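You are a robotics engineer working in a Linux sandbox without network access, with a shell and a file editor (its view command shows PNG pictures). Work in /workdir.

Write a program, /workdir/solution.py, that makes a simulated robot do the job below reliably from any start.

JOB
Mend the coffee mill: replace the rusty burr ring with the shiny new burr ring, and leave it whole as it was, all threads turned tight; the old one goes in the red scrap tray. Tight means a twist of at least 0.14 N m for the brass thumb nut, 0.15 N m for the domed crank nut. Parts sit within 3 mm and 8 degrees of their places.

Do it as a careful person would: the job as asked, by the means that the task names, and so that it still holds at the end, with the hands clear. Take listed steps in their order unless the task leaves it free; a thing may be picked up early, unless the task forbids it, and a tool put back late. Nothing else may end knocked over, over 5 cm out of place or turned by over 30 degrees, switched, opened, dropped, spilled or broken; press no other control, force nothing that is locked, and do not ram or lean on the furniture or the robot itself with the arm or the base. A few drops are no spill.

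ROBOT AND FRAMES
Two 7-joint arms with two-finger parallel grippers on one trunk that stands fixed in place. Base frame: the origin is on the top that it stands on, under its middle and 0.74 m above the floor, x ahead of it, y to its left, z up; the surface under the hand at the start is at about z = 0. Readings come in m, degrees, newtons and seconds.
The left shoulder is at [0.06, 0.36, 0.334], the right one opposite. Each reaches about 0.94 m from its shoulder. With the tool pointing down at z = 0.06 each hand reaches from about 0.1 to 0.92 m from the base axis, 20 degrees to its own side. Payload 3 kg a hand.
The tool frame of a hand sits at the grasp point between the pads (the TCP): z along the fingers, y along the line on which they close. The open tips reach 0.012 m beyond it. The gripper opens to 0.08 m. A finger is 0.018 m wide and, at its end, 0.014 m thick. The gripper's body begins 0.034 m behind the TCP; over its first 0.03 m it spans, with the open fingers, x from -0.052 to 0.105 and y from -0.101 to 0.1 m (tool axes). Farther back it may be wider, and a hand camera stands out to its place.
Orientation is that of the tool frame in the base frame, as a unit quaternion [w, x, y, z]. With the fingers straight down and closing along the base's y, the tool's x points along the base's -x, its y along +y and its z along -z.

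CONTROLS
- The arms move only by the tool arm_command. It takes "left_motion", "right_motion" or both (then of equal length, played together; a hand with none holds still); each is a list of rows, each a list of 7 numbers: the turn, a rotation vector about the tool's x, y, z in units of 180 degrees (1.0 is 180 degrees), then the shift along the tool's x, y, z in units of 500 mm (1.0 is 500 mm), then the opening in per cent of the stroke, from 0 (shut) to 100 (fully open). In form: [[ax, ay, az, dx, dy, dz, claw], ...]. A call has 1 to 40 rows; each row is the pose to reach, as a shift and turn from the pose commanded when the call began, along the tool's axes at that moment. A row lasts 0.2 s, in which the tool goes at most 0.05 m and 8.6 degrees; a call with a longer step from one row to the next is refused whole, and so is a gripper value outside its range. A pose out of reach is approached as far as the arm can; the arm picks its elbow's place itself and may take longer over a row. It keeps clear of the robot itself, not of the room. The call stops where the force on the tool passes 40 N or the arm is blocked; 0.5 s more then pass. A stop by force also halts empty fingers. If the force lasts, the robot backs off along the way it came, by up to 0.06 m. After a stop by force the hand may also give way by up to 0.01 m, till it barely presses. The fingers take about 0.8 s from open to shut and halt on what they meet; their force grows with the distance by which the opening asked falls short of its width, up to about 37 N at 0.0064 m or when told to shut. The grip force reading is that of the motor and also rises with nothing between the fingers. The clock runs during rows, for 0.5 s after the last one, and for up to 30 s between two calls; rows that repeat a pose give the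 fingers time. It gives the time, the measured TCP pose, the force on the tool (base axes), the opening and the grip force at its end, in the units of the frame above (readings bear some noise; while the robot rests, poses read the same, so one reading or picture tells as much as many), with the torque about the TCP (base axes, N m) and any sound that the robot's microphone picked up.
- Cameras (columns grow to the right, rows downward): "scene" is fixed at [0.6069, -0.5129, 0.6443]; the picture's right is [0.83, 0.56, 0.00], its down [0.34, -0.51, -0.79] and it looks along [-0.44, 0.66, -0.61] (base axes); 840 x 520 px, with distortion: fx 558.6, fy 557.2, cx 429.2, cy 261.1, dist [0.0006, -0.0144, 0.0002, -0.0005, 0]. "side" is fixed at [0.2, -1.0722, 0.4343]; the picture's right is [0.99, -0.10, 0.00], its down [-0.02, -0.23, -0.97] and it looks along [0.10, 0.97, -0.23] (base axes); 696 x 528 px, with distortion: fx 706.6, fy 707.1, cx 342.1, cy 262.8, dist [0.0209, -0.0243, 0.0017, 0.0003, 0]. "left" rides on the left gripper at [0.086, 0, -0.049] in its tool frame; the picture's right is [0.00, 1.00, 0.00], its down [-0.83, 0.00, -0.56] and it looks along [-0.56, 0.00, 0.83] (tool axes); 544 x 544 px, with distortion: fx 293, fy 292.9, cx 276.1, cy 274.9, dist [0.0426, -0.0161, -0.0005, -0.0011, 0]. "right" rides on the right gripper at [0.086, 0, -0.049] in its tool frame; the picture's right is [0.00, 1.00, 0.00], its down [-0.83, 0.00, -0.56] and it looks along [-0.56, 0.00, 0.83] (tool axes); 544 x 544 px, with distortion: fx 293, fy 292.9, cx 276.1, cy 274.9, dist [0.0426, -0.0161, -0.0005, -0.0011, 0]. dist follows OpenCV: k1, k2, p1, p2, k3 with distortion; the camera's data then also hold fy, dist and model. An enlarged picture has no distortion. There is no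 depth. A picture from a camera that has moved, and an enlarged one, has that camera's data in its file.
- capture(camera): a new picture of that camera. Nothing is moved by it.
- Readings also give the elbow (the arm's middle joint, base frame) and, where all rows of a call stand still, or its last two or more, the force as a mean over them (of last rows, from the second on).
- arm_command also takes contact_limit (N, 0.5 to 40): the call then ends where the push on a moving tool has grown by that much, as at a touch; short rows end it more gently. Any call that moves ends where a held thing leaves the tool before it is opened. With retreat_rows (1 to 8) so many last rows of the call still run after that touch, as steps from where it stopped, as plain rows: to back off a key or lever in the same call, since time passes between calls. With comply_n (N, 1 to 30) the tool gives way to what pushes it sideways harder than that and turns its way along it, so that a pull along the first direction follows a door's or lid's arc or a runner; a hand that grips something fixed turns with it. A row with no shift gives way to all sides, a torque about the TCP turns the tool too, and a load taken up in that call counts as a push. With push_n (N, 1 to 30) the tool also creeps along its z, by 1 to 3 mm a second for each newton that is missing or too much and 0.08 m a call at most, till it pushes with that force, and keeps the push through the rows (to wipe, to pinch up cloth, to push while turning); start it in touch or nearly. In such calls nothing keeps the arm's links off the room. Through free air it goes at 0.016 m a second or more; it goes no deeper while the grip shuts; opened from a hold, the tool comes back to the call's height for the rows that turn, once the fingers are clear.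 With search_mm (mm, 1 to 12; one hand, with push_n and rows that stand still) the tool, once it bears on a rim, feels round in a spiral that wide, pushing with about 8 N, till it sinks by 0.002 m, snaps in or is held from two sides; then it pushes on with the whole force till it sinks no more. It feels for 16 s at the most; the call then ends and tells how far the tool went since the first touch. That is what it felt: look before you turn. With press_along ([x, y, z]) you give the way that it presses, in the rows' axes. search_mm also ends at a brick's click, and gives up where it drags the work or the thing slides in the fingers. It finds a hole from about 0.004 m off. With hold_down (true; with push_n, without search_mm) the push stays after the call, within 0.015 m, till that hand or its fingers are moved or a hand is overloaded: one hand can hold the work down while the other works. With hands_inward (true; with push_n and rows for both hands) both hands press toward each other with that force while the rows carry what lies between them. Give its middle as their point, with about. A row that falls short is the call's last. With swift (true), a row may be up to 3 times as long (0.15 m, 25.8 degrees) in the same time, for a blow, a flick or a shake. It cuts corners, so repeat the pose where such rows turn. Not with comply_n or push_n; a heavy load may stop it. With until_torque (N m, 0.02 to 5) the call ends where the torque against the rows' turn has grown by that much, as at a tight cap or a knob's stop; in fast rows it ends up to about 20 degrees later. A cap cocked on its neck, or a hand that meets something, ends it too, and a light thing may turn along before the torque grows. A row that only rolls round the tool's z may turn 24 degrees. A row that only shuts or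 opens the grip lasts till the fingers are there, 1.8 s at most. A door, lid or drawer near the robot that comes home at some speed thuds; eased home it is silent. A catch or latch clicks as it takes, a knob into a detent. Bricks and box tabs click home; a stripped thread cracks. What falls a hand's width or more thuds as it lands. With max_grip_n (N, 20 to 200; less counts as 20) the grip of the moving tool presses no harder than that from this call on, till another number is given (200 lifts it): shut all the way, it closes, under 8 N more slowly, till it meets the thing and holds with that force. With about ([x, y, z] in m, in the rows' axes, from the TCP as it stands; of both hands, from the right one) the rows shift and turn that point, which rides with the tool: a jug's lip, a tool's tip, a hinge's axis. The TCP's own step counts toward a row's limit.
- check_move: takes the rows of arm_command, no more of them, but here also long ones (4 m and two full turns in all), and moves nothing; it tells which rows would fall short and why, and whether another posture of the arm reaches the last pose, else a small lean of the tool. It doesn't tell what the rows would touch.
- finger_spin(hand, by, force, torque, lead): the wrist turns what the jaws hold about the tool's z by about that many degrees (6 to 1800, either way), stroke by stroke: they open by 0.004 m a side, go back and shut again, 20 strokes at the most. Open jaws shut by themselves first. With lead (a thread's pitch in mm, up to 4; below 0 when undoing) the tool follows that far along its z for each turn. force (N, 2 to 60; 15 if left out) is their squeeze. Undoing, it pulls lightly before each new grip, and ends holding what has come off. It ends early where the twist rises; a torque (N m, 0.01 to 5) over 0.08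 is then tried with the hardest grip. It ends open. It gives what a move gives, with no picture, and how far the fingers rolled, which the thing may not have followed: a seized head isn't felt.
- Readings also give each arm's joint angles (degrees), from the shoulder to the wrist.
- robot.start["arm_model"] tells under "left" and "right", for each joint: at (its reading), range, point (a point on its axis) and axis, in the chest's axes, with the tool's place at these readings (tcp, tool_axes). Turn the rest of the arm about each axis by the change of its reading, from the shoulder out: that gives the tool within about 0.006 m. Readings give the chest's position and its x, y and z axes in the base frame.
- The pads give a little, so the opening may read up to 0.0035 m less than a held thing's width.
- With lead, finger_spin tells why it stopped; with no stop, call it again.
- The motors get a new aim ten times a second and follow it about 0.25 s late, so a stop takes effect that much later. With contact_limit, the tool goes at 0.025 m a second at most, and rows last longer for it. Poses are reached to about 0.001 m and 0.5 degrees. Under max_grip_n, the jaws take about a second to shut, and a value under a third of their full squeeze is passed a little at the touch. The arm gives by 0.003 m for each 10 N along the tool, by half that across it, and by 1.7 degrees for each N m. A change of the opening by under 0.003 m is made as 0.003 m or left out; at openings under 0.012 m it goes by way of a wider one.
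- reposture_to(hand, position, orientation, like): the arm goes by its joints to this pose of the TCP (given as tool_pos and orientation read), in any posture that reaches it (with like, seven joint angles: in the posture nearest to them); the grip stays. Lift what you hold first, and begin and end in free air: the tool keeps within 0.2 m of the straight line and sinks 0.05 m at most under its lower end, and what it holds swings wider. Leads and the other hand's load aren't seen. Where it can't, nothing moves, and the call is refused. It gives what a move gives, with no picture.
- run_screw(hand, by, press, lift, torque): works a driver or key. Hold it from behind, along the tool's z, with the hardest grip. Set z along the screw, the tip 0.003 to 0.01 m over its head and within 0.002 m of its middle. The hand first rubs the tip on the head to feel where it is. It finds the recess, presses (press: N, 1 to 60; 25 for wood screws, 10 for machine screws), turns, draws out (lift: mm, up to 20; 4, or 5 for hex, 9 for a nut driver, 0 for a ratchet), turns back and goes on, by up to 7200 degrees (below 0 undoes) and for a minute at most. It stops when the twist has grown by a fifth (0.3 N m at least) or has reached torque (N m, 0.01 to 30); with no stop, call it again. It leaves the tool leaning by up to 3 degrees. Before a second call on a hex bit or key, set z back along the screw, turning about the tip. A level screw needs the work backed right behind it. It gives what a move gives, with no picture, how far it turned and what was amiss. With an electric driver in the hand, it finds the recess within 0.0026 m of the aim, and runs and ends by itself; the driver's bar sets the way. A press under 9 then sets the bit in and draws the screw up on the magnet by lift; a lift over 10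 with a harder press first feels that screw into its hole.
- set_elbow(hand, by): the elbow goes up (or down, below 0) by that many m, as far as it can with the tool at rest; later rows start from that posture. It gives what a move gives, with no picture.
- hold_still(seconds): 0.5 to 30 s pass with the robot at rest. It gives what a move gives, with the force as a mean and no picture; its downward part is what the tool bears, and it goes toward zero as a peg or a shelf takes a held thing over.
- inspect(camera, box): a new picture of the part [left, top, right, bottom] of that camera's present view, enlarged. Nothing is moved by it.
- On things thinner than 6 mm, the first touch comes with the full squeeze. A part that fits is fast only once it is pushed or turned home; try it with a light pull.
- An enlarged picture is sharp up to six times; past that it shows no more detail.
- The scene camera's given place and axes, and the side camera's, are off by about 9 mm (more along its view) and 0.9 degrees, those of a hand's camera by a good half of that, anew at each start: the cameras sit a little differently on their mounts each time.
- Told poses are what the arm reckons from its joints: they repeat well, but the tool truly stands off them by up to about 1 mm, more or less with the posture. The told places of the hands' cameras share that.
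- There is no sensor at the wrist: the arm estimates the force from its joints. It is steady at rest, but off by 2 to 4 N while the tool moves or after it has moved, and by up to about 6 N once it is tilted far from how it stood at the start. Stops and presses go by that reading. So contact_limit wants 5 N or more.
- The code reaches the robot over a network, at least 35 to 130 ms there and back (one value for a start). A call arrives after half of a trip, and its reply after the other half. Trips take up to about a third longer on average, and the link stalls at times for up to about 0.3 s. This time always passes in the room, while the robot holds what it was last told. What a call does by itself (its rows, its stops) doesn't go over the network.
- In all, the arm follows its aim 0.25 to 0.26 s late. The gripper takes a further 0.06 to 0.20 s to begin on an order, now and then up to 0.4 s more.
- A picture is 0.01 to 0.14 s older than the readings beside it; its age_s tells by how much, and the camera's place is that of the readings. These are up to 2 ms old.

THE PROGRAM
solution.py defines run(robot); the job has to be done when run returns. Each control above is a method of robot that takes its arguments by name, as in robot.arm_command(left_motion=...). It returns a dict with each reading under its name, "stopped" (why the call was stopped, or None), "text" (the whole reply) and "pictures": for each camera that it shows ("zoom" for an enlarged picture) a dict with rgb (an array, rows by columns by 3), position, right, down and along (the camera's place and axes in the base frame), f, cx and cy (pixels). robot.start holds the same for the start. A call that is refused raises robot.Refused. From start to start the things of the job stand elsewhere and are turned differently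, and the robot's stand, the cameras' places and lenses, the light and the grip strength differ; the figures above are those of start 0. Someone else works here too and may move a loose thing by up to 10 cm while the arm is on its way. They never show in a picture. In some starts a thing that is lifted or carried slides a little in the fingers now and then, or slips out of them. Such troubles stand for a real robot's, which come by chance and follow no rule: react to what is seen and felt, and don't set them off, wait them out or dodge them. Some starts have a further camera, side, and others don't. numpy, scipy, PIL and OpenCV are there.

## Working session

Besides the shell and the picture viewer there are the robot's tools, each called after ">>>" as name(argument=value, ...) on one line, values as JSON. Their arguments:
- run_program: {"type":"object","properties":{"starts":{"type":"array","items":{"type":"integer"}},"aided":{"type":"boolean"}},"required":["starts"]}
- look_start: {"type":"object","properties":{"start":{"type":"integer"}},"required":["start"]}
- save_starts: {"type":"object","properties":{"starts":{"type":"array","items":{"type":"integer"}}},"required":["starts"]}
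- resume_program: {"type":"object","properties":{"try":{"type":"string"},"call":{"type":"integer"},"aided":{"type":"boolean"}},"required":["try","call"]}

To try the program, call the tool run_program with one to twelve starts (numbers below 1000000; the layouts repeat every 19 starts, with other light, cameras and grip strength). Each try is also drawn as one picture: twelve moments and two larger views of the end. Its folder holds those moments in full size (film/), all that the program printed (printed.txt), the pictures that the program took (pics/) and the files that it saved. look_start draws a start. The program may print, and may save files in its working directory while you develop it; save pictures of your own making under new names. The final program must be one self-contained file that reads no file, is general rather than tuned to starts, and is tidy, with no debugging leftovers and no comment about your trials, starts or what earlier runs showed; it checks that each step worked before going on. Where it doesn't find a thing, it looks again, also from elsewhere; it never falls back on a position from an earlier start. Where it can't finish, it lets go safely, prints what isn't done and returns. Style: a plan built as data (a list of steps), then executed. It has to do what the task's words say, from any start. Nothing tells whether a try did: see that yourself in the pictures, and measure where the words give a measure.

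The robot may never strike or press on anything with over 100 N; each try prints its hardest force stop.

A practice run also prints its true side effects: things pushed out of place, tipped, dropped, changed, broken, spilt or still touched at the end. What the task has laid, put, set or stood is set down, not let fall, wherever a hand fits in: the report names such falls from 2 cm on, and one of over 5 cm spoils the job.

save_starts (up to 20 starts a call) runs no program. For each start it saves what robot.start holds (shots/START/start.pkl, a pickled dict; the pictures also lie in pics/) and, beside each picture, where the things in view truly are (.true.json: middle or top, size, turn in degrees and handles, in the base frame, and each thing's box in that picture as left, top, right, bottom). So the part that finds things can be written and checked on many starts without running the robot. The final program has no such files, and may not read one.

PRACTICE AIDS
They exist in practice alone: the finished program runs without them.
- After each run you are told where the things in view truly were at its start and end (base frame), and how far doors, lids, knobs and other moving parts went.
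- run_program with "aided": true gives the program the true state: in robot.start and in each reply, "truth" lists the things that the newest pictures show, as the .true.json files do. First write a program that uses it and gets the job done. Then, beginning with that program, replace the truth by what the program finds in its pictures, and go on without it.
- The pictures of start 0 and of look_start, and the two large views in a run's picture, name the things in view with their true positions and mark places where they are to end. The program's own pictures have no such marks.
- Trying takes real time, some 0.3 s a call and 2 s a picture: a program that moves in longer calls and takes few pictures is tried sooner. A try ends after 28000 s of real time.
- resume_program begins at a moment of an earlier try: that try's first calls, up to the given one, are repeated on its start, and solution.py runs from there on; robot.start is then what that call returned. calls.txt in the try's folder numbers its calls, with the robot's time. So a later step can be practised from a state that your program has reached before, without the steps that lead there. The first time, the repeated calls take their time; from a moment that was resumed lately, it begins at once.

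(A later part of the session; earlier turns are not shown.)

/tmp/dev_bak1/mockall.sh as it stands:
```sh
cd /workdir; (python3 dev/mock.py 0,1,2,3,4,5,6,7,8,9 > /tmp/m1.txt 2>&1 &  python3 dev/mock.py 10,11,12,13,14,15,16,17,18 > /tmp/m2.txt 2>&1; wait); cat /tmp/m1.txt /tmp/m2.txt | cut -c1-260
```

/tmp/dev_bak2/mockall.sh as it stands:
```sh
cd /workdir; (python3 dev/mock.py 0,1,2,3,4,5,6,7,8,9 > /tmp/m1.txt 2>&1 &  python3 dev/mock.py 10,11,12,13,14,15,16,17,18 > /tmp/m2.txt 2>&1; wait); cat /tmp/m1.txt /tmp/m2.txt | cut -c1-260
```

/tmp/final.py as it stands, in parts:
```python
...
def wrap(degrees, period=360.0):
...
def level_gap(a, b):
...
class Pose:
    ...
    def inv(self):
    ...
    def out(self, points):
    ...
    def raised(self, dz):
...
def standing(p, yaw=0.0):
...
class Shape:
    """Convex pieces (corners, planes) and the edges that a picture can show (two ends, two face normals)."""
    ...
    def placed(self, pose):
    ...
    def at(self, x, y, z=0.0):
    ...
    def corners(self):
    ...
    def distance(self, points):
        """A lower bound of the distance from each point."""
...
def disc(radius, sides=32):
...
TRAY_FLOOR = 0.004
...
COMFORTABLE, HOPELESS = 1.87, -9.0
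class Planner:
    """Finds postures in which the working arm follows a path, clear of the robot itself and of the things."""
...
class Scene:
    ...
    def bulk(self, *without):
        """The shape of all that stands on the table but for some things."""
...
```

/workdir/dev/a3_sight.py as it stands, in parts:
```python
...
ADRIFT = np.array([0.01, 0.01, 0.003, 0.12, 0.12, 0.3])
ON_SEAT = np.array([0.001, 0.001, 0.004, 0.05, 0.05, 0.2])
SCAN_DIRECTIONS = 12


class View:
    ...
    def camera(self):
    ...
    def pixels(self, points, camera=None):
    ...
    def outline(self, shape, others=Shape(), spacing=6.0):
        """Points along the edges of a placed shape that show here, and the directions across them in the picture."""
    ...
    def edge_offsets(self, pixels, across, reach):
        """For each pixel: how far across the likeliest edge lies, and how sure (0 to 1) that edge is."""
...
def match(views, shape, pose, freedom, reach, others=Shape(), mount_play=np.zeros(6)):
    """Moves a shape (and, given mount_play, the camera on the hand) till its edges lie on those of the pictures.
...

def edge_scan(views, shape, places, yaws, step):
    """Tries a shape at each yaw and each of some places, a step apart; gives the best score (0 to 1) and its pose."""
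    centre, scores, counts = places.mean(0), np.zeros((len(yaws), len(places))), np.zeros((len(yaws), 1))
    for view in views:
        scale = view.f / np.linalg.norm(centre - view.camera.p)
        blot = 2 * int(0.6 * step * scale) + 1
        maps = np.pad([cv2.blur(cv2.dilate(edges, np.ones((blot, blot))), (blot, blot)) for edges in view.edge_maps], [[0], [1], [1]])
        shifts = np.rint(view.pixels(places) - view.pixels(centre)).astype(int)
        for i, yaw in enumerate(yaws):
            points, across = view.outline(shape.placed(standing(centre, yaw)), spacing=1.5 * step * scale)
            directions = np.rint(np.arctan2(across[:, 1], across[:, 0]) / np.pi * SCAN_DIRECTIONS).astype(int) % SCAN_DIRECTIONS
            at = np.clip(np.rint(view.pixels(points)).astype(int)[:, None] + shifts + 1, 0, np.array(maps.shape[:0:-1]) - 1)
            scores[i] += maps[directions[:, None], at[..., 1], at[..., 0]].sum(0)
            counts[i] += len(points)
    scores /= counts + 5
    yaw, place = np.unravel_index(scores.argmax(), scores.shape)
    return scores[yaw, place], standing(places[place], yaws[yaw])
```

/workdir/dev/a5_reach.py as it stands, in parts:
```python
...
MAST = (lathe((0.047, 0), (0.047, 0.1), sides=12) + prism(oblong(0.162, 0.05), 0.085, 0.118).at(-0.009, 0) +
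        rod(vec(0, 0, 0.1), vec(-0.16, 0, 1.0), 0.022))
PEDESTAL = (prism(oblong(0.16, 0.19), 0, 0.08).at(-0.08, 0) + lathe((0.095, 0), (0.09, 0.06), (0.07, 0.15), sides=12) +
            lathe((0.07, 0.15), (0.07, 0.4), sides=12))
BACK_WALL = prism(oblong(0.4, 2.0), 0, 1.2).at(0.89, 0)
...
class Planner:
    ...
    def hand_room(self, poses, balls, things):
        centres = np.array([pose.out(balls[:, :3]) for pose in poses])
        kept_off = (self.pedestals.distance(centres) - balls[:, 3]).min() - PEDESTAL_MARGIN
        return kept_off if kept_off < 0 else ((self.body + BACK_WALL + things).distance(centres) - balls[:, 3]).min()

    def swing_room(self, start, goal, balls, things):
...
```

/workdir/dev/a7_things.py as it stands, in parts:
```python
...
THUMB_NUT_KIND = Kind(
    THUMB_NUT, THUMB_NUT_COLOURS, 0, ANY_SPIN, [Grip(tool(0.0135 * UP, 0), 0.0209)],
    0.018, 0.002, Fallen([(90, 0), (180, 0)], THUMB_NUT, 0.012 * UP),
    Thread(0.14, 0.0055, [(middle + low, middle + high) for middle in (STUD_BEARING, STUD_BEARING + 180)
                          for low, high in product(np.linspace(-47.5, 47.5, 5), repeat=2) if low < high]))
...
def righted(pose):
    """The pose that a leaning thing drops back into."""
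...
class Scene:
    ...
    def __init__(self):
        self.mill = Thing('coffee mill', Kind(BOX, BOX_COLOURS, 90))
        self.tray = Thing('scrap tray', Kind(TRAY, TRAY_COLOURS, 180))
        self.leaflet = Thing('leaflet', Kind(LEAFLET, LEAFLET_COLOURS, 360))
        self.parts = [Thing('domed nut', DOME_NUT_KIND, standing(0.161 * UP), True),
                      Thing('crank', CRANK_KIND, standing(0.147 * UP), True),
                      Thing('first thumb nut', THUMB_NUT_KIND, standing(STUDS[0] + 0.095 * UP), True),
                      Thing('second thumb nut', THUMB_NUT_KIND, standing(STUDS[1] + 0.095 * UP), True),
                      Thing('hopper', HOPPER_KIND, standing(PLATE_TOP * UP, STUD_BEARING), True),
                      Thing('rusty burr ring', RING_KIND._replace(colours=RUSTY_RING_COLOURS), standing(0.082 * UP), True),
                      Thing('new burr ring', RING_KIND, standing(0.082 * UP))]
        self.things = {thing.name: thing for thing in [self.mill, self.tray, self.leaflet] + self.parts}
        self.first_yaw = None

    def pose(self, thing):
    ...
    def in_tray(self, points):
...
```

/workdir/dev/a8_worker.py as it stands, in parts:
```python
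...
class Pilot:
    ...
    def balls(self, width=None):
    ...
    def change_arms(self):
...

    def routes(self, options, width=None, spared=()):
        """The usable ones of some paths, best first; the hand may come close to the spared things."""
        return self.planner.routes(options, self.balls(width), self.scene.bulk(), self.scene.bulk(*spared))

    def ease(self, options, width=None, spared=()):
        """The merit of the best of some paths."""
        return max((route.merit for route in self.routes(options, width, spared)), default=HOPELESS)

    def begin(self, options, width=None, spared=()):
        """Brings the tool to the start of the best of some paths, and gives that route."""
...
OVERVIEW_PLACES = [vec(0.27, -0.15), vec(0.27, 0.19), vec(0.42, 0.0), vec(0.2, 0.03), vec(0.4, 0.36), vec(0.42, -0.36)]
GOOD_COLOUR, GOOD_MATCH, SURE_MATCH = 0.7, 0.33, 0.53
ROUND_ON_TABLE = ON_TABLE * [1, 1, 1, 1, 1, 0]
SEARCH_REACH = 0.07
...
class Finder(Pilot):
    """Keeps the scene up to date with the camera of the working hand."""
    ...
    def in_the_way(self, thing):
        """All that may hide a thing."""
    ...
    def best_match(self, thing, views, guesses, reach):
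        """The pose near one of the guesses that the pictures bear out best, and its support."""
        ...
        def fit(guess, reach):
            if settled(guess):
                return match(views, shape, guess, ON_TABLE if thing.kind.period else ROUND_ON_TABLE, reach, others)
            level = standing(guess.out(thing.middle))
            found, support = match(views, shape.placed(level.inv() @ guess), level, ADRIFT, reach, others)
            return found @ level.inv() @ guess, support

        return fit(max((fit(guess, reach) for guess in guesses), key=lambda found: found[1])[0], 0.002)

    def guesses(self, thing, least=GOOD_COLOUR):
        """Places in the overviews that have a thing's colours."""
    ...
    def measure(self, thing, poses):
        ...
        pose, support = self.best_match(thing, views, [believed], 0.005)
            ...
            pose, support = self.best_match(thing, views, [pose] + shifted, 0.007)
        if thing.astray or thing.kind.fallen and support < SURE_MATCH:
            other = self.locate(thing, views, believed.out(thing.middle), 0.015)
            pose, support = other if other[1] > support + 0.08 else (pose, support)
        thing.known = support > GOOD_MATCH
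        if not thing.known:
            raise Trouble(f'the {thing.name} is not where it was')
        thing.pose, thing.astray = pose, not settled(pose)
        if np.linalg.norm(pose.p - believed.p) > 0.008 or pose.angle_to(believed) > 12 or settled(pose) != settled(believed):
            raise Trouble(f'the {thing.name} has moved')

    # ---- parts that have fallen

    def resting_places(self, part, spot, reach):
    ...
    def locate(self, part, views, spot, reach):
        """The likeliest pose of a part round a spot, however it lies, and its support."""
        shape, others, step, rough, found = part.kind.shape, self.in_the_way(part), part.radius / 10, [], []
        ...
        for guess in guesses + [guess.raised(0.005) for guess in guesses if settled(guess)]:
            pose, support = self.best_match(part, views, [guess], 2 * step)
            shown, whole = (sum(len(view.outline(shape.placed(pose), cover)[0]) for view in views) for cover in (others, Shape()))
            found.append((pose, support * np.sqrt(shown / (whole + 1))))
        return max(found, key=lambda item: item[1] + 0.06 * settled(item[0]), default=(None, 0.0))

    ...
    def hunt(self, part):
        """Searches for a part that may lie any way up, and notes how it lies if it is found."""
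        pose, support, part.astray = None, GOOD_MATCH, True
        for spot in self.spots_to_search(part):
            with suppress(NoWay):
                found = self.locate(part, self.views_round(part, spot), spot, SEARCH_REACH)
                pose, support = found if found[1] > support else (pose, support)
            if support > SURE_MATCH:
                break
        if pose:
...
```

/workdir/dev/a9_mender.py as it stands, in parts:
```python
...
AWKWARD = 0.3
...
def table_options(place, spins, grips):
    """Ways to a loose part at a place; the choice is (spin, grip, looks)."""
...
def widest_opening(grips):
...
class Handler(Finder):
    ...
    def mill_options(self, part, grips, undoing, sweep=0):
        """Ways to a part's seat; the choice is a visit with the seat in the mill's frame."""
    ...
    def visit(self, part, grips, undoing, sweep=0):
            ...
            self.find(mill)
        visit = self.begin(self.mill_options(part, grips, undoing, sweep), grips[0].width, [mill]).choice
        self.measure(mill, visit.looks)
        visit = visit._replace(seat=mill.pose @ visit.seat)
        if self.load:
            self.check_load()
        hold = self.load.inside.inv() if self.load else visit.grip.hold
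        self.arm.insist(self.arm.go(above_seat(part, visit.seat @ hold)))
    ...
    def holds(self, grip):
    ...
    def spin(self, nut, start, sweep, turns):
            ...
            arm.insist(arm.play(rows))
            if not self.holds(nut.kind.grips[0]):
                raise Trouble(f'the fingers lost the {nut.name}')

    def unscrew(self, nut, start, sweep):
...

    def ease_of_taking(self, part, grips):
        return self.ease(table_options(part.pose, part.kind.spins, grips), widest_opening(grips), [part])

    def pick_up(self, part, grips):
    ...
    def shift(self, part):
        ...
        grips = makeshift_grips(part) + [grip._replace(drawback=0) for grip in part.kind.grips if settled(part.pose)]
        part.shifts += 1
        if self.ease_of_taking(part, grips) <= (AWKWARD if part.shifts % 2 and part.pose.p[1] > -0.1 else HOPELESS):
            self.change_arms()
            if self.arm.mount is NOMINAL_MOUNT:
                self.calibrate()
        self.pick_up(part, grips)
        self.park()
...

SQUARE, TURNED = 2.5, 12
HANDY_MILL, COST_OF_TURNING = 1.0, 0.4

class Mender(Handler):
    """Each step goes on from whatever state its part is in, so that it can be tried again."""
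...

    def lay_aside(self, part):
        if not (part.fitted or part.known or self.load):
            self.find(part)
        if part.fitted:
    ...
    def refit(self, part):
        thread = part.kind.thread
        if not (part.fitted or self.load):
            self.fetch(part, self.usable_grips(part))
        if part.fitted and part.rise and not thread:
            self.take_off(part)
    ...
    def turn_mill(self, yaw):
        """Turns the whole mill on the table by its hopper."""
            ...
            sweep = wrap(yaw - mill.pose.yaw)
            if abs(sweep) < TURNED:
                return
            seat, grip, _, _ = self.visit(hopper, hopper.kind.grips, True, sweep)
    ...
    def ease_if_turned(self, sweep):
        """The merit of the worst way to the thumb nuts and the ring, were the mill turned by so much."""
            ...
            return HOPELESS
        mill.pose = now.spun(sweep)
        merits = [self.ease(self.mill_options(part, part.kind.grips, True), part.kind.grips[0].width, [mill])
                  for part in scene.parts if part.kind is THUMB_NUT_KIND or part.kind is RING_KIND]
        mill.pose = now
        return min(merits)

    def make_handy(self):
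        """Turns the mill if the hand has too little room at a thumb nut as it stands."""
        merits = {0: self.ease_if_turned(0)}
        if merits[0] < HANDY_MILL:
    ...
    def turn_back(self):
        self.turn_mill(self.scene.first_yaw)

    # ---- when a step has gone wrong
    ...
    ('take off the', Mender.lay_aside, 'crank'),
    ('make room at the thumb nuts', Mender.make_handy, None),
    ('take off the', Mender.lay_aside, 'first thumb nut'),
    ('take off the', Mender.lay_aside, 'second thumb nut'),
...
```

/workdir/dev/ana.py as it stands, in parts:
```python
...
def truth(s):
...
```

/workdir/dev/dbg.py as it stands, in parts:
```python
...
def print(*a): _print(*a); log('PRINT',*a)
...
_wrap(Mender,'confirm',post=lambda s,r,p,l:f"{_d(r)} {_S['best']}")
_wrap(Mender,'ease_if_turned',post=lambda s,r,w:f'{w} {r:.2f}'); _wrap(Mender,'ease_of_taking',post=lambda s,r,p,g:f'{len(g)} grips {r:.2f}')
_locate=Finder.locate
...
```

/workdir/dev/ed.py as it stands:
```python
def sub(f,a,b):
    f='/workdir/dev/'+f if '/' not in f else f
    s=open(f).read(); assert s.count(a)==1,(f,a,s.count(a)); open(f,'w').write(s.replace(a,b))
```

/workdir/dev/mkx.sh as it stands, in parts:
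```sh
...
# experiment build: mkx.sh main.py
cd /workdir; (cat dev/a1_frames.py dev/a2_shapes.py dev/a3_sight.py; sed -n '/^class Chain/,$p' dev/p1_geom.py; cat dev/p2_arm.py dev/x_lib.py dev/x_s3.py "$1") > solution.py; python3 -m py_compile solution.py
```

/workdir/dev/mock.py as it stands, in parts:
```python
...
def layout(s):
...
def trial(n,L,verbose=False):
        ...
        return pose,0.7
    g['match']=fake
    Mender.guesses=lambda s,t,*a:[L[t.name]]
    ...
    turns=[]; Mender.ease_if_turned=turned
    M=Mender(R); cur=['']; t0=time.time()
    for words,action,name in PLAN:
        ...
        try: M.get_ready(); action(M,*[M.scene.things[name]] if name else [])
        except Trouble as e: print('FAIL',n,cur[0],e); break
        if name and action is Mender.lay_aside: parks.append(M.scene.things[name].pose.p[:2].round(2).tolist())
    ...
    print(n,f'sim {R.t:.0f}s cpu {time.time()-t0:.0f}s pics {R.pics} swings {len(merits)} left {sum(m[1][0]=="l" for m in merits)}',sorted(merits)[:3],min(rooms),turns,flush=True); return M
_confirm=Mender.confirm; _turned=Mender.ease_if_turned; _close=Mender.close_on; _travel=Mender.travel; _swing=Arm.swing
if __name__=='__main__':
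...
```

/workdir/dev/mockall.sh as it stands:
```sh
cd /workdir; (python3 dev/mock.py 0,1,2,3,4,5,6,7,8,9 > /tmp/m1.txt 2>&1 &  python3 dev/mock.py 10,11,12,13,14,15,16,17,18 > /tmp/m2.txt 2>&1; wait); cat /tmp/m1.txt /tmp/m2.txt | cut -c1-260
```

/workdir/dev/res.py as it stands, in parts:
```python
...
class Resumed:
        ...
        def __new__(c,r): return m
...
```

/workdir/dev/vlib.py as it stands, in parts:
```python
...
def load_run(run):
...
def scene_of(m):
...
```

```bash
cd /workdir; cat > /tmp/p1.py <<'EOF'
exec(open('/workdir/dev/ed.py').read())
sub('a3_sight.py','''SCAN_DIRECTIONS = 12
''','''ONE_VIEW = np.array([0.002, 0.002, 0, 0, 0, 0])
SCAN_DIRECTIONS = 12
''')
sub('a3_sight.py','''def edge_scan(views''','''def evidence(views, shape, others):
    """How well (0 to 1) the pictures show a placed shape, by the direction of edges that they bear out least."""
    centre, score, shown, whole = standing(shape.corners.mean(0)), 0.0, 0, 1
    shape = shape.placed(centre.inv())
    for view in views:
        fitted = shape.placed(match([view], shape, centre, ONE_VIEW, 0.004, others)[0])
        points, across = view.outline(fitted, others)
        whole += len(view.outline(fitted)[0])
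        if len(points):
            span = max(2.5, 0.0005 * view.f / np.linalg.norm(centre.p - view.camera.p))
            offset, sure = view.edge_offsets(view.pixels(points), across, span)
            weights = (across @ disc(1, 12)[:6].T) ** 4
            score += len(points) * ((sure * (np.abs(offset) < 0.6 * span)) @ weights / (weights.sum(0) + 1)).min()
            shown += len(points)
    return score / np.sqrt((shown + 1) * whole)


def edge_scan(views''')
sub('a8_worker.py','''GOOD_COLOUR, GOOD_MATCH, SURE_MATCH = 0.7, 0.33, 0.53
''','''GOOD_COLOUR, GOOD_MATCH, SURE_MATCH, GOOD_EVIDENCE, SURE_EVIDENCE = 0.7, 0.33, 0.53, 0.27, 0.38
''')
sub('a8_worker.py','''            found, support = match(views, shape.placed(level.inv() @ guess), level, ADRIFT, reach, others)
            return found @ level.inv() @ guess, support
''','''            found, support = match(views, shape.placed(level.inv() @ guess), level, ADRIFT, reach, others)
            found = found @ level.inv() @ guess
            ground = TRAY_FLOOR * self.scene.in_tray(found.p)
            stands = found.tilt < 8 and abs(found.p[2] - ground) < 0.004
            return fit(righted(found).raised(ground), reach) if stands else (found, support)
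''')
sub('a8_worker.py','''        if thing.astray or thing.kind.fallen and support < SURE_MATCH:
            other = self.locate(thing, views, believed.out(thing.middle), 0.015)
            pose, support = other if other[1] > support + 0.08 else (pose, support)
        thing.known = support > GOOD_MATCH
''','''        thing.known = support > GOOD_MATCH
        if thing.astray or thing.kind.fallen and support < SURE_MATCH:
            score = evidence(views, thing.kind.shape.placed(pose), self.in_the_way(thing))
            other, other_score = self.locate(thing, views, believed.out(thing.middle), 0.015)
            if other_score > max(score + 0.08, GOOD_EVIDENCE):
                pose, thing.known = other, True
            elif thing.astray:
                thing.known = score > 0.6 * GOOD_EVIDENCE and thing.known
''')
sub('a8_worker.py','''        """The likeliest pose of a part round a spot, however it lies, and its support."""''','''        """The likeliest pose of a part round a spot, however it lies, and the evidence for it."""''')
sub('a8_worker.py','''            pose, support = self.best_match(part, views, [guess], 2 * step)
            shown, whole = (sum(len(view.outline(shape.placed(pose), cover)[0]) for view in views) for cover in (others, Shape()))
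            found.append((pose, support * np.sqrt(shown / (whole + 1))))
''','''            pose, _ = self.best_match(part, views, [guess], 2 * step)
            found.append((pose, evidence(views, shape.placed(pose), others)))
''')
sub('a8_worker.py','''        pose, support, part.astray = None, GOOD_MATCH, True
''','''        pose, score, part.astray = None, GOOD_EVIDENCE, True
''')
sub('a8_worker.py','''                pose, support = found if found[1] > support else (pose, support)
            if support > SURE_MATCH:
''','''                pose, score = found if found[1] > score else (pose, score)
            if score > SURE_EVIDENCE:
''')
sub('a5_reach.py','''        return kept_off if kept_off < 0 else ((self.body + BACK_WALL + things).distance(centres) - balls[:, 3]).min()
''','''        return min(2 * kept_off, ((self.body + BACK_WALL + things).distance(centres) - balls[:, 3]).min() if kept_off > 0 else 0)
''')
sub('a9_mender.py','''        visit = self.begin(self.mill_options(part, grips, undoing, sweep), grips[0].width, [mill]).choice
        self.measure''','''        try:
            visit = self.begin(self.mill_options(part, grips, undoing, sweep), grips[0].width, [mill]).choice
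        except NoWay:
            self.scene.awkward_yaws.append(mill.pose.yaw)
            raise
        self.measure''')
sub('a9_mender.py','''            if not self.holds(nut.kind.grips[0]):
                raise''','''            if not self.holds(nut.kind.grips[0]):
                self.scene.awkward_yaws.append(self.scene.mill.pose.yaw)
                raise''')
sub('a7_things.py','''        self.first_yaw = None
''','''        self.first_yaw, self.awkward_yaws = None, []
''')
sub('a9_mender.py','''SQUARE, TURNED = 2.5, 12
''','''SQUARE, TURNED_ENOUGH, AS_IT_STOOD = 2.5, 6, 15
''')
sub('a9_mender.py','''    def lay_aside(self, part):
''','''    def lay_aside(self, part):
        self.make_handy(part)
''')
sub('a9_mender.py','''        thread = part.kind.thread
        if not (part.fitted or self.load):
''','''        thread = part.kind.thread
        self.make_handy(part)
        if not (part.fitted or self.load):
''')
sub('a9_mender.py','''            if abs(sweep) < TURNED:
''','''            if abs(sweep) < TURNED_ENOUGH:
''')
sub('a9_mender.py','''        mill.pose = now
        return min(merits)

    def make_handy(self):
        """Turns the mill if the hand has too little room at a thumb nut as it stands."""
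        merits = {0: self.ease_if_turned(0)}
''','''        mill.pose = now
        return min(merits) - 0.5 * sum(abs(wrap(now.yaw + sweep - yaw)) < 15 for yaw in scene.awkward_yaws)

    def make_handy(self, part):
        """Ahead of the work on a thumb nut, turns the mill if the hand has too little room as it stands."""
        if part.kind is not THUMB_NUT_KIND or self.load:
            return
        merits = {0: self.ease_if_turned(0)}
''')
sub('a9_mender.py','''        self.turn_mill(self.scene.first_yaw)
''','''        if abs(wrap(self.scene.mill.pose.yaw - self.scene.first_yaw)) > AS_IT_STOOD:
            self.turn_mill(self.scene.first_yaw)
''')
sub('a9_mender.py','''    ('make room at the thumb nuts', Mender.make_handy, None),
''','')
EOF
python3 /tmp/p1.py; bash dev/mk.sh
cat > /tmp/ev2.py <<'EOF'
import sys,os
os.environ['OMP_NUM_THREADS']='1'
exec(open('/workdir/dev/vlib.py').read())
SH={'new burr ring':'new','rusty burr ring':'rusty','hopper':'hopper','crank':'crank','first thumb nut':'thumb','second thumb nut':'thumb','domed nut':'dome'}
class P0:
    body=MAST; own_pedestal=PEDESTAL.at(0.06,-0.36)
for run in sys.argv[1:]:
    D,view=load_run('/workdir/runs/'+run)
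    ms=[m for m in D['matches'] if m['kind']=='locate']
    for m in ms[:int(os.environ.get('K',25))]:
        F=Finder.__new__(Finder); F.scene=S=scene_of(m); F.planner=P0; t=S.things[m['name']]; V=[view(n) for n in m['views']]
        t0=time.time(); P,sc=F.locate(t,V,m['spot'],m['reach'])
        tr=V[-1].truth.get(SH[t.name],[]); err=min([np.linalg.norm(np.array(x[0])-P.out(t.middle)) for x in tr]+[9]) if P else 9
        near=min([level_gap(x[0],m['spot']) for x in tr]+[9])
        print(run,m['views'],t.name,m['reach'],f'truth off spot {near:.3f}','TRUE ' if err<0.01 else 'false',f'old {m["support"]} new {sc:.2f}',P and f'tilt {P.tilt:.1f} z {P.p[2]:.4f} err {err:.4f}',f'{time.time()-t0:.0f}s',flush=True)
EOF
(K=22 python3 /tmp/ev2.py 045_start60 > /tmp/e1.txt 2>&1 & K=10 python3 /tmp/ev2.py 045_start67 045_start53 > /tmp/e2.txt 2>&1; wait); cat /tmp/e1.txt /tmp/e2.txt
```

```text
1948 solution.py
045_start60 [248] new burr ring 0.015 truth off spot 0.002 TRUE  old 0.57 new 0.41 tilt 0.0 z 0.0000 err 0.0008 2s
045_start60 [262, 264] new burr ring 0.07 truth off spot 0.000 TRUE  old 0.36 new 0.37 tilt 0.0 z 0.0000 err 0.0018 7s
045_start60 [285, 287] new burr ring 0.07 truth off spot 0.002 TRUE  old 0.35 new 0.43 tilt 0.0 z 0.0000 err 0.0018 7s
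045_start60 [293, 295] new burr ring 0.07 truth off spot 0.261 false old 0.32 new 0.06 tilt 88.5 z 0.0244 err 0.2335 6s
045_start60 [302, 304] new burr ring 0.07 truth off spot 0.583 false old 0.21 new 0.08 tilt 91.2 z 0.0192 err 0.6118 7s
045_start60 [310, 312] new burr ring 0.07 truth off spot 0.120 false old 0.42 new 0.13 tilt 84.0 z 0.0212 err 0.1462 5s
045_start60 [318, 320] new burr ring 0.07 truth off spot 0.120 false old 0.36 new 0.15 tilt 86.2 z 0.0232 err 0.1515 5s
045_start60 [326, 328] new burr ring 0.07 truth off spot 0.120 false old 0.22 new 0.12 tilt 86.5 z 0.0207 err 0.1739 5s
045_start60 [334, 336] new burr ring 0.07 truth off spot 0.120 false old 0.16 new 0.13 tilt 88.5 z 0.0196 err 0.1122 6s
045_start60 [342, 344] new burr ring 0.07 truth off spot 0.120 false old 0.3 new 0.20 tilt 98.1 z 0.0238 err 0.1574 6s
045_start60 [350, 352] new burr ring 0.07 truth off spot 0.120 false old 0.29 new 0.03 tilt 92.9 z 0.0176 err 0.1741 8s
045_start60 [358] new burr ring 0.015 truth off spot 0.121 false old 0.43 new 0.38 tilt 89.8 z 0.0233 err 0.1491 1s
045_start60 [367, 369] new burr ring 0.07 truth off spot 0.149 false old 0.47 new 0.06 tilt 92.6 z 0.0245 err 0.1291 5s
045_start60 [390, 392] new burr ring 0.07 truth off spot 0.002 TRUE  old 0.4 new 0.44 tilt 0.0 z 0.0000 err 0.0020 8s
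045_start60 [398, 400] new burr ring 0.07 truth off spot 0.261 false old 0.28 new 0.07 tilt 88.8 z 0.0231 err 0.2332 6s
045_start60 [407, 409] new burr ring 0.07 truth off spot 0.600 false old 0.2 new 0.09 tilt 92.8 z 0.0234 err 0.6299 7s
045_start60 [416, 418] new burr ring 0.07 truth off spot 0.266 false old 0.0 new 0.00 tilt 0.0 z 0.0000 err 0.3307 2s
045_start60 [424, 426] new burr ring 0.07 truth off spot 0.248 false old 0.34 new 0.09 tilt 90.1 z 0.0233 err 0.2195 3s
045_start60 [432, 434] new burr ring 0.07 truth off spot 0.164 false old 0.24 new 0.08 tilt 89.0 z 0.0236 err 0.1958 6s
045_start60 [440, 442] new burr ring 0.07 truth off spot 0.044 TRUE  old 0.4 new 0.52 tilt 0.0 z 0.0000 err 0.0007 7s
045_start60 [448, 450] new burr ring 0.07 truth off spot 0.107 false old 0.3 new 0.11 tilt 94.2 z 0.0228 err 0.1436 7s
045_start60 [456, 458] new burr ring 0.07 truth off spot 0.214 false old 0.44 new 0.22 tilt 95.3 z 0.0172 err 0.1432 3s
045_start67 [211, 213] hopper 0.07 truth off spot 0.001 TRUE  old 0.59 new 0.60 tilt 0.0 z 0.0000 err 0.0002 3s
045_start67 [315, 317] new burr ring 0.07 truth off spot 0.000 TRUE  old 0.54 new 0.48 tilt 0.0 z 0.0000 err 0.0021 7s
045_start67 [323] new burr ring 0.015 truth off spot 0.002 TRUE  old 0.73 new 0.66 tilt 0.0 z 0.0000 err 0.0017 1s
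045_start67 [353, 355] hopper 0.015 truth off spot 0.000 TRUE  old 0.66 new 0.59 tilt 0.0 z 0.0000 err 0.0012 4s
045_start67 [364, 366] hopper 0.07 truth off spot 0.001 TRUE  old 0.6 new 0.60 tilt 0.0 z 0.0000 err 0.0004 3s
045_start67 [372, 374] hopper 0.015 truth off spot 0.000 TRUE  old 0.63 new 0.61 tilt 0.0 z 0.0000 err 0.0012 4s
045_start53 [156, 158] first thumb nut 0.07 truth off spot 0.001 TRUE  old 0.78 new 0.82 tilt 0.0 z 0.0000 err 0.0006 5s
```

```bash
cd /workdir; sed -i "s/^    g\['match'\]=fake/    g['match']=fake; g['evidence']=lambda *a:0.7/" dev/mock.py; time bash dev/mockall.sh
```

```text
0 sim 1003s cpu 20s pics 114 swings 39 left 0 [(1.11, 'r fit new burr ring'), (1.13, 'r scrap rusty burr ring'), (1.72, 'r fit new burr ring')] (0.031, 0.062, 'fit hopper') [(0, 1.96), (0, 1.96), (0, 1.96), (0, 1.96)]
1 sim 1003s cpu 21s pics 114 swings 39 left 0 [(1.13, 'r fit new burr ring'), (1.31, 'r scrap rusty burr ring'), (1.75, 'r fit new burr ring')] (0.032, 0.078, 'take hopper') [(0, 1.98), (0, 1.98), (0, 1.98), (0, 1.98)]
2 sim 962s cpu 12s pics 108 swings 36 left 0 [(1.09, 'r fit new burr ring'), (1.14, 'r scrap rusty burr ring'), (1.8, 'r fit crank')] (0.032, 0.115, 'take hopper') [(0, 1.96), (0, 1.96), (0, 1.96), (0, 1.96)]
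3 sim 977s cpu 14s pics 107 swings 36 left 0 [(1.02, 'r scrap rusty burr ring'), (1.07, 'r fit new burr ring'), (1.5, 'r fit crank')] (0.016, 0.016, 'screw second thumb nut') [(0, 1.85), (0, 1.85), (0, 1.85), (0, 1.85)]
4 sim 1042s cpu 24s pics 117 swings 40 left 4 [(1.4, 'r scrap rusty burr ring'), (1.46, 'r fit crank'), (1.51, 'r fit new burr ring')] (0.03, 0.066, 'take second thumb nut') [(0, 1.96), (0, 1.96), (0, 1.96), (0, 1.96)]
5 sim 975s cpu 21s pics 108 swings 36 left 0 [(-0.07, 'r screw second thumb nut'), (0.32, 'r fit new burr ring'), (0.82, 'r take second thumb nut')] (0.032, 0.062, 'take hopper') [(0, 0.82), (-90, -9.0), (-60, -9.0), (-30, 1.17), (30, -9.0), (60, -9.0), (90, -
FAIL 6 fit new burr ring the hand finds no way there
6 sim 459s cpu 8s pics 41 swings 20 left 1 [(1.2, 'r scrap rusty burr ring'), (1.39, 'l fit new burr ring'), (1.88, 'r take second thumb nut')] (0.03, 0.03, 'take domed nut') [(0, 1.97), (0, 1.97)]
7 sim 964s cpu 14s pics 108 swings 36 left 0 [(0.88, 'r fit new burr ring'), (1.21, 'r scrap rusty burr ring'), (1.28, 'r fit new burr ring')] (0.032, 0.069, 'fit crank') [(0, 1.95), (0, 1.95), (0, 1.95), (0, 1.95)]
8 sim 1007s cpu 25s pics 113 swings 39 left 0 [(1.06, 'r fit new burr ring'), (1.21, 'r scrap rusty burr ring'), (1.64, 'r screw second thumb nut')] (0.023, 0.023, 'fit new burr ring') [(0, 1.98), (0, 1.98), (0, 1.98), (0, 1.98)]
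9 sim 962s cpu 13s pics 108 swings 36 left 0 [(0.92, 'r fit new burr ring'), (1.23, 'r scrap rusty burr ring'), (1.49, 'r fit new burr ring')] (0.033, 0.057, 'take hopper') [(0, 1.86), (0, 1.86), (0, 1.86), (0, 1.86)]
10 sim 969s cpu 13s pics 108 swings 36 left 0 [(0.89, 'r fit new burr ring'), (1.11, 'r scrap rusty burr ring'), (1.16, 'r screw second thumb nut')] (0.033, 0.068, 'take hopper') [(0, 1.45), (0, 1.45), (0, 1.45), (0, 1.45)]
11 sim 963s cpu 18s pics 108 swings 36 left 0 [(0.55, 'r screw second thumb nut'), (0.82, 'r fit new burr ring'), (0.99, 'r scrap rusty burr ring')] (-0.001, -0.001, 'find None') [(0, 1.27), (0, 1.27), (0, 1.27), (0, 1.27)]
12 sim 1017s cpu 20s pics 114 swings 40 left 0 [(0.74, 'r scrap rusty burr ring'), (1.27, 'r fit new burr ring'), (1.74, 'r fit new burr ring')] (0.036, 0.036, 'stand None') [(0, -0.34), (-90, 1.87), (-60, 1.67), (-30, 0.51), (30, 0.82), (60, 0.52), (90, 1.87)
13 sim 1003s cpu 28s pics 113 swings 39 left 0 [(1.27, 'r fit new burr ring'), (1.53, 'r scrap rusty burr ring'), (1.66, 'r fit new burr ring')] (0.032, 0.061, 'take hopper') [(0, 1.86), (0, 1.86), (0, 1.86), (0, 1.86)]
14 sim 1056s cpu 26s pics 115 swings 39 left 3 [(0.65, 'r screw second thumb nut'), (0.8, 'r fit new burr ring'), (1.07, 'l fit new burr ring')] (0.023, 0.023, 'fit new burr ring') [(0, 1.34), (0, 1.34), (0, 1.34), (0, 1.34)]
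15 sim 1012s cpu 18s pics 114 swings 40 left 0 [(1.23, 'r scrap rusty burr ring'), (1.42, 'r fit new burr ring'), (1.7, 'r fit crank')] (0.032, 0.032, 'screw domed nut') [(0, -0.39), (-90, 0.06), (-60, 1.88), (-30, 0.21), (30, -9.0), (60, -0.19), (90, 0.06), (
16 sim 962s cpu 15s pics 108 swings 36 left 0 [(1.16, 'r scrap rusty burr ring'), (1.31, 'r fit new burr ring'), (1.47, 'r fit new burr ring')] (0.031, 0.071, 'take hopper') [(0, 1.55), (0, 1.55), (0, 1.55), (0, 1.55)]
17 sim 1004s cpu 23s pics 114 swings 39 left 0 [(1.04, 'r fit new burr ring'), (1.11, 'r scrap rusty burr ring'), (1.36, 'r fit new burr ring')] (0.018, 0.018, 'find None') [(0, 1.94), (0, 1.94), (0, 1.94), (0, 1.94)]
18 sim 1005s cpu 20s pics 114 swings 39 left 0 [(1.13, 'r scrap rusty burr ring'), (1.22, 'r fit new burr ring'), (1.51, 'r fit new burr ring')] (0.032, 0.079, 'take hopper') [(0, 1.97), (0, 1.97), (0, 1.97), (0, 1.97)]
real	3m0.925s
user	5m48.075s
sys	0m4.633s
```

```bash
cd /workdir; sed -i "s/except Trouble as e: print('FAIL',n,cur\[0\],e); break/except Trouble as e: print('FAIL',n,cur[0],e); __import__('traceback').print_exc(); break/" dev/mock.py; python3 dev/mock.py 6 v 2>&1 | tail -40; python3 - <<'EOF'
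import sys
sys.argv=['x']; __name__='m'
exec(open('/workdir/dev/mock.py').read())
for k,p in layout(6).items(): print(k,p.p.round(3),round(p.yaw))
EOF
```

```text
  File "/workdir/dev/mock.py", line 59, in trial
    try: M.get_ready(); action(M,*[M.scene.things[name]] if name else [])
                        ~~~~~~^^^^^^^^^^^^^^^^^^^^^^^^^^^^^^^^^^^^^^^^^^^
  File "/workdir/dev/a9_mender.py", line 469, in refit
    self.fetch(part, self.usable_grips(part))
    ~~~~~~~~~~^^^^^^^^^^^^^^^^^^^^^^^^^^^^^^^
  File "/workdir/dev/a9_mender.py", line 422, in fetch
    self.shift(part)
    ~~~~~~~~~~^^^^^^
  File "/workdir/dev/a9_mender.py", line 409, in shift
    self.pick_up(part, grips)
    ~~~~~~~~~~~~^^^^^^^^^^^^^
  File "/workdir/dev/a9_mender.py", line 314, in pick_up
    spin, grip, looks = self.begin(table_options(part.pose, part.kind.spins, grips), widest_opening(grips), [part]).choice
                        ~~~~~~~~~~^^^^^^^^^^^^^^^^^^^^^^^^^^^^^^^^^^^^^^^^^^^^^^^^^^^^^^^^^^^^^^^^^^^^^^^^^^^^^^^^^
  File "/workdir/dev/a8_worker.py", line 104, in begin
    raise NoWay('the hand finds no way there')
NoWay: the hand finds no way there
     r find None 1.98 [ 0.329 -0.14   0.46 ] -170 [ 35. -25.  -1. 123.   9. 102.  24.]
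     r find None 1.95 [0.329 0.2   0.46 ] -170 [ 61.  23.  -3.  67.  18. 104.  50.]
     r find None 1.95 [0.331 0.182 0.46 ] -170 [ 60.  20.  -3.  72.  17. 103.  49.]
     r find None 1.98 [0.272 0.172 0.24 ] -2 [ 65.  10.   3. 120.  -1.  50.  31.]
     r find None 1.97 [ 0.335 -0.077  0.46 ] -170 [ 41. -17.  -1. 117.  11. 100.  30.]
     r find None 1.95 [0.114 0.232 0.46 ] -170 [75. 11.  3. 86. 20. 92. 67.]
     r take domed nut 1.98 [0.272 0.172 0.26 ] -38 [ 66.   9.   3. 119.  -1.  53.  34.]
     r take domed nut 1.98 [ 0.388 -0.008  0.016] -120 [ 47.  -6.  -0. 137.  -0.  49. -13.]
     r take crank 1.95 [0.272 0.172 0.26 ] 80 [  70.    9.   -2.  119.    0.   53. -132.]
     r take crank 1.99 [ 0.461 -0.412  0.017] -165 [ -7. -17.   0. 148.  -2.  53. -21.]
     r take first thumb nut 1.98 [0.272 0.172 0.26 ] 7 [ 66.   9.   2. 119.  -0.  53. -84.]
     r take first thumb nut 1.95 [ 0.388 -0.08   0.017] -150 [ 39. -14.   1. 146.   0.  48.  10.]
     r take second thumb nut 1.98 [0.272 0.172 0.26 ] 7 [ 66.   9.   2. 119.  -0.  53. -84.]
     r take second thumb nut 1.88 [ 0.568 -0.128  0.017] -120 [ 26.   6.  -2. 122.   0.  52. -36.]
     r take hopper 1.98 [0.272 0.172 0.26 ] 155 [ 66.   9.   3. 119.  -1.  53.  34.]
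     r take hopper 1.99 [ 0.46  -0.224  0.058] -135 [ 19. -14.   0. 145.  -2.  53. -24.]
     r scrap rusty burr ring 1.97 [0.272 0.172 0.26 ] -85 [ 74.  37.   0.  76. -16. 110. -20.]
     r scrap rusty burr ring 1.97 [ 0.335 -0.077  0.46 ] -170 [ 41. -17.  -1. 117.  11. 100.  30.]
     r scrap rusty burr ring 1.2 [ 0.282 -0.087  0.031] 180 [ 37.  -6.  -0. 138.  25.  87.  27.]
     l fit new burr ring 1.39 [0.272 0.172 0.29 ] -112 [ 42. -49.  -0. 167.  -0.  62. -30.]
FAIL 6 fit new burr ring the hand finds no way there
6 sim 459s cpu 8s pics 41 swings 20 left 1 [(1.2, 'r scrap rusty burr ring'), (1.39, 'l fit new burr ring'), (1.88, 'r take second thumb nut')] (0.03, 0.03, 'take domed nut') [(0, 1.97), (0, 1.97)]
coffee mill [0.272 0.172 0.   ] -85
scrap tray [ 0.276 -0.087  0.   ] -102
leaflet [0.5   0.177 0.   ] -93
new burr ring [0.055 0.222 0.   ] -87
```

```bash
cd /workdir; cat > /tmp/p2.py <<'EOF'
exec(open('/workdir/dev/ed.py').read())
sub('a9_mender.py','''    def ease_of_taking(self, part, grips):
        return self.ease(table_options(part.pose, part.kind.spins, grips), widest_opening(grips), [part])
''','''    def ease_of_taking(self, part, grips, planner=None):
        return self.ease(table_options(part.pose, part.kind.spins, grips), widest_opening(grips), [part], planner)
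''')
sub('a8_worker.py','''    def routes(self, options, width=None, spared=()):
        """The usable ones of some paths, best first; the hand may come close to the spared things."""
        return self.planner.routes(options, self.balls(width), self.scene.bulk(), self.scene.bulk(*spared))

    def ease(self, options, width=None, spared=()):
        """The merit of the best of some paths."""
        return max((route.merit for route in self.routes(options, width, spared)), default=HOPELESS)
''','''    def routes(self, options, width=None, spared=(), planner=None):
        """The usable ones of some paths, best first; the hand may come close to the spared things."""
        return (planner or self.planner).routes(options, self.balls(width), self.scene.bulk(), self.scene.bulk(*spared))

    def ease(self, options, width=None, spared=(), planner=None):
        """The merit of the best of some paths."""
        return max((route.merit for route in self.routes(options, width, spared, planner)), default=HOPELESS)
''')
sub('a9_mender.py','''        part.shifts += 1
        if self.ease_of_taking(part, grips) <= (AWKWARD if part.shifts % 2 and part.pose.p[1] > -0.1 else HOPELESS):
            self.change_arms()
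''','''        part.shifts += 1
        ease = self.ease_of_taking(part, grips)
        rival = self.ease_of_taking(part, grips, Planner(self.idle.chain)) if ease <= AWKWARD else HOPELESS
        if rival > HOPELESS and (ease == HOPELESS or (rival > ease) == bool(part.shifts % 2)):
            self.change_arms()
''')
sub('dbg.py',"post=lambda s,r,p,g:f'{len(g)} grips {r:.2f}'","post=lambda s,r,p,g,*a:f'{len(g)} grips {r:.2f} {len(a)}'")
sub('mock.py',"    M=Mender(R); cur","""    def eot(s,*a):
        r=_eot(s,*a)
        if verbose: print('       ease',a[0].name,len(a),round(float(r),2))
        return r
    Mender.ease_of_taking=eot
    M=Mender(R); cur""")
sub('mock.py',"_confirm=Mender.confirm;","_eot=Mender.ease_of_taking; _confirm=Mender.confirm;")
EOF
python3 /tmp/p2.py; (python3 dev/mock.py 6,14 v 2>&1 | grep -i "ring\|sim" > /tmp/m1.txt & python3 dev/mock.py 4,18 v 2>&1 | grep -i "ring\|sim" > /tmp/m2.txt; wait); cat /tmp/m1.txt /tmp/m2.txt | cut -c1-200
```

```text
     r scrap rusty burr ring 1.97 [0.272 0.172 0.26 ] -85 [ 74.  37.   0.  76. -16. 110. -20.]
     r scrap rusty burr ring 1.97 [ 0.335 -0.077  0.46 ] -170 [ 41. -17.  -1. 117.  11. 100.  30.]
     r scrap rusty burr ring 1.2 [ 0.282 -0.087  0.031] 180 [ 37.  -6.  -0. 138.  25.  87.  27.]
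       ease new burr ring 2 -9.0
       ease new burr ring 2 -9.0
       ease new burr ring 3 -9.0
FAIL 6 fit new burr ring the hand finds no way there
6 sim 437s cpu 7s pics 38 swings 19 left 0 [(1.2, 'r scrap rusty burr ring'), (1.88, 'r take second thumb nut'), (1.95, 'r find None')] (0.03, 0.03, 'take domed nut') [(0, 1.97), (0, 1.97)]
     r scrap rusty burr ring 1.58 [0.171 0.028 0.26 ] 116 [ 68. -26.   2. 163.  77.  33.  69.]
     r scrap rusty burr ring 1.97 [0.453 0.122 0.46 ] -170 [ 47.  28.  -1.  59.  14. 111.  38.]
     r scrap rusty burr ring 1.47 [0.394 0.118 0.031] -90 [ 63.  37.  -0.  77. -20. 107. -26.]
       ease new burr ring 2 -9.0
       ease new burr ring 2 -9.0
       ease new burr ring 3 1.82
     l fit new burr ring 1.86 [0.171 0.028 0.24 ] -142 [ 71. -27.   0. 161.   0.  46. -30.]
     l fit new burr ring 1.07 [ 0.035 -0.105  0.26 ] 133 [ 85.  13.  -3. 114.  25.  93.  27.]
     l fit new burr ring 1.92 [0.357 0.235 0.027] -150 [  5. -11.   3. 144.  26.  87.  26.]
       ease new burr ring 2 0.8
     r fit new burr ring 0.8 [0.358 0.23  0.26 ] 165 [55. 35. -4. 83. 42. 86. 54.]
     r fit new burr ring 1.52 [0.173 0.034 0.106] -109 [ 75.   9.  -2. 118.   2.  98.   2.]
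     r check rusty burr ring 1.97 [0.453 0.122 0.46 ] -170 [ 47.  28.  -1.  59.  14. 111.  38.]
     r check rusty burr ring 1.97 [0.453 0.122 0.46 ] -170 [ 47.  28.  -1.  59.  14. 111.  38.]
14 sim 1056s cpu 27s pics 115 swings 39 left 3 [(0.65, 'r screw second thumb nut'), (0.8, 'r fit new burr ring'), (1.07, 'l fit new burr ring')] (0.023, 0.023, 'fit new burr ring') [(0, 1.34), (0, 1.3
     r scrap rusty burr ring 1.96 [0.206 0.02  0.26 ] -76 [ 77.   6.   2. 122. -18.  93. -20.]
     r scrap rusty burr ring 2.0 [ 0.39  -0.276  0.46 ] -170 [ 13. -24.  -0. 122.   1. 104.   4.]
     r scrap rusty burr ring 1.4 [ 0.337 -0.286  0.031] 180 [ 10. -10.   0. 142.   7.  93.   7.]
       ease new burr ring 2 -9.0
       ease new burr ring 2 -9.0
       ease new burr ring 3 1.81
     l fit new burr ring 2.0 [0.206 0.02  0.24 ] -137 [ 67. -23.   0. 158.   0.  46. -30.]
     l fit new burr ring 1.54 [ 0.089 -0.128  0.26 ] -68 [  86.   -5.    1.  136.    0.   49. -102.]
     l fit new burr ring 1.88 [ 0.316 -0.14   0.02 ] 150 [ 60.   7.   3. 121.  -0.  52.  33.]
     l fit new burr ring 1.99 [ 0.42 -0.08  0.26] 30 [  63.   27.   -1.   92.    0.   61. -178.]
       ease new burr ring 2 1.51
     r fit new burr ring 1.51 [ 0.321 -0.143  0.26 ] 150 [ 20. -13.   2. 147.  34.  81.  35.]
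     r fit new burr ring 1.92 [0.205 0.026 0.106] -76 [ 77.   6.   2. 122. -18.  93. -20.]
     r check rusty burr ring 2.0 [ 0.39  -0.276  0.46 ] -170 [ 13. -24.  -0. 122.   1. 104.   4.]
     r check rusty burr ring 2.0 [ 0.39  -0.276  0.46 ] -170 [ 13. -24.  -0. 122.   1. 104.   4.]
4 sim 1042s cpu 25s pics 117 swings 40 left 4 [(1.4, 'r scrap rusty burr ring'), (1.46, 'r fit crank'), (1.51, 'r fit new burr ring')] (0.03, 0.066, 'take second thumb nut') [(0, 1.96), (0, 1.96), (0,
     r scrap rusty burr ring 1.97 [0.225 0.08  0.26 ] -120 [ 64.  20.   3. 103.   4. 102.   7.]
     r scrap rusty burr ring 1.99 [ 0.436 -0.201  0.46 ] -170 [ 21. -13.  -0. 111.   4. 103.  11.]
     r scrap rusty burr ring 1.13 [ 0.382 -0.208  0.031] -150 [ 27.   1.  -1. 128.  -2.  96.  -3.]
       ease new burr ring 2 -9.0
       ease new burr ring 2 1.51
     r fit new burr ring 1.51 [0.059 0.176 0.26 ] -46 [ 86.   3.   4. 126.  -0.  51.  16.]
     r fit new burr ring 2.64 [ 0.316 -0.092  0.02 ] -105 [ 46. -26.   0. 156.   0.  49. -29.]
     r fit new burr ring 2.0 [ 0.42  -0.032  0.26 ] 30 [ 27. -29.   0. 159.   0.  50. -93.]
       ease new burr ring 2 1.22
     r fit new burr ring 1.22 [ 0.321 -0.089  0.26 ] -150 [ 41.   4.   1. 125.   8.  96.   9.]
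     r fit new burr ring 1.95 [0.228 0.085 0.106] -120 [ 64.  20.   3. 103.   4. 102.   7.]
     r check rusty burr ring 1.99 [ 0.436 -0.201  0.46 ] -170 [ 21. -13.  -0. 111.   4. 103.  11.]
     r check rusty burr ring 1.99 [ 0.436 -0.201  0.46 ] -170 [ 21. -13.  -0. 111.   4. 103.  11.]
18 sim 1005s cpu 19s pics 114 swings 39 left 0 [(1.13, 'r scrap rusty burr ring'), (1.22, 'r fit new burr ring'), (1.51, 'r fit new burr ring')] (0.032, 0.079, 'take hopper') [(0, 1.97), (0, 1.97), (0
```

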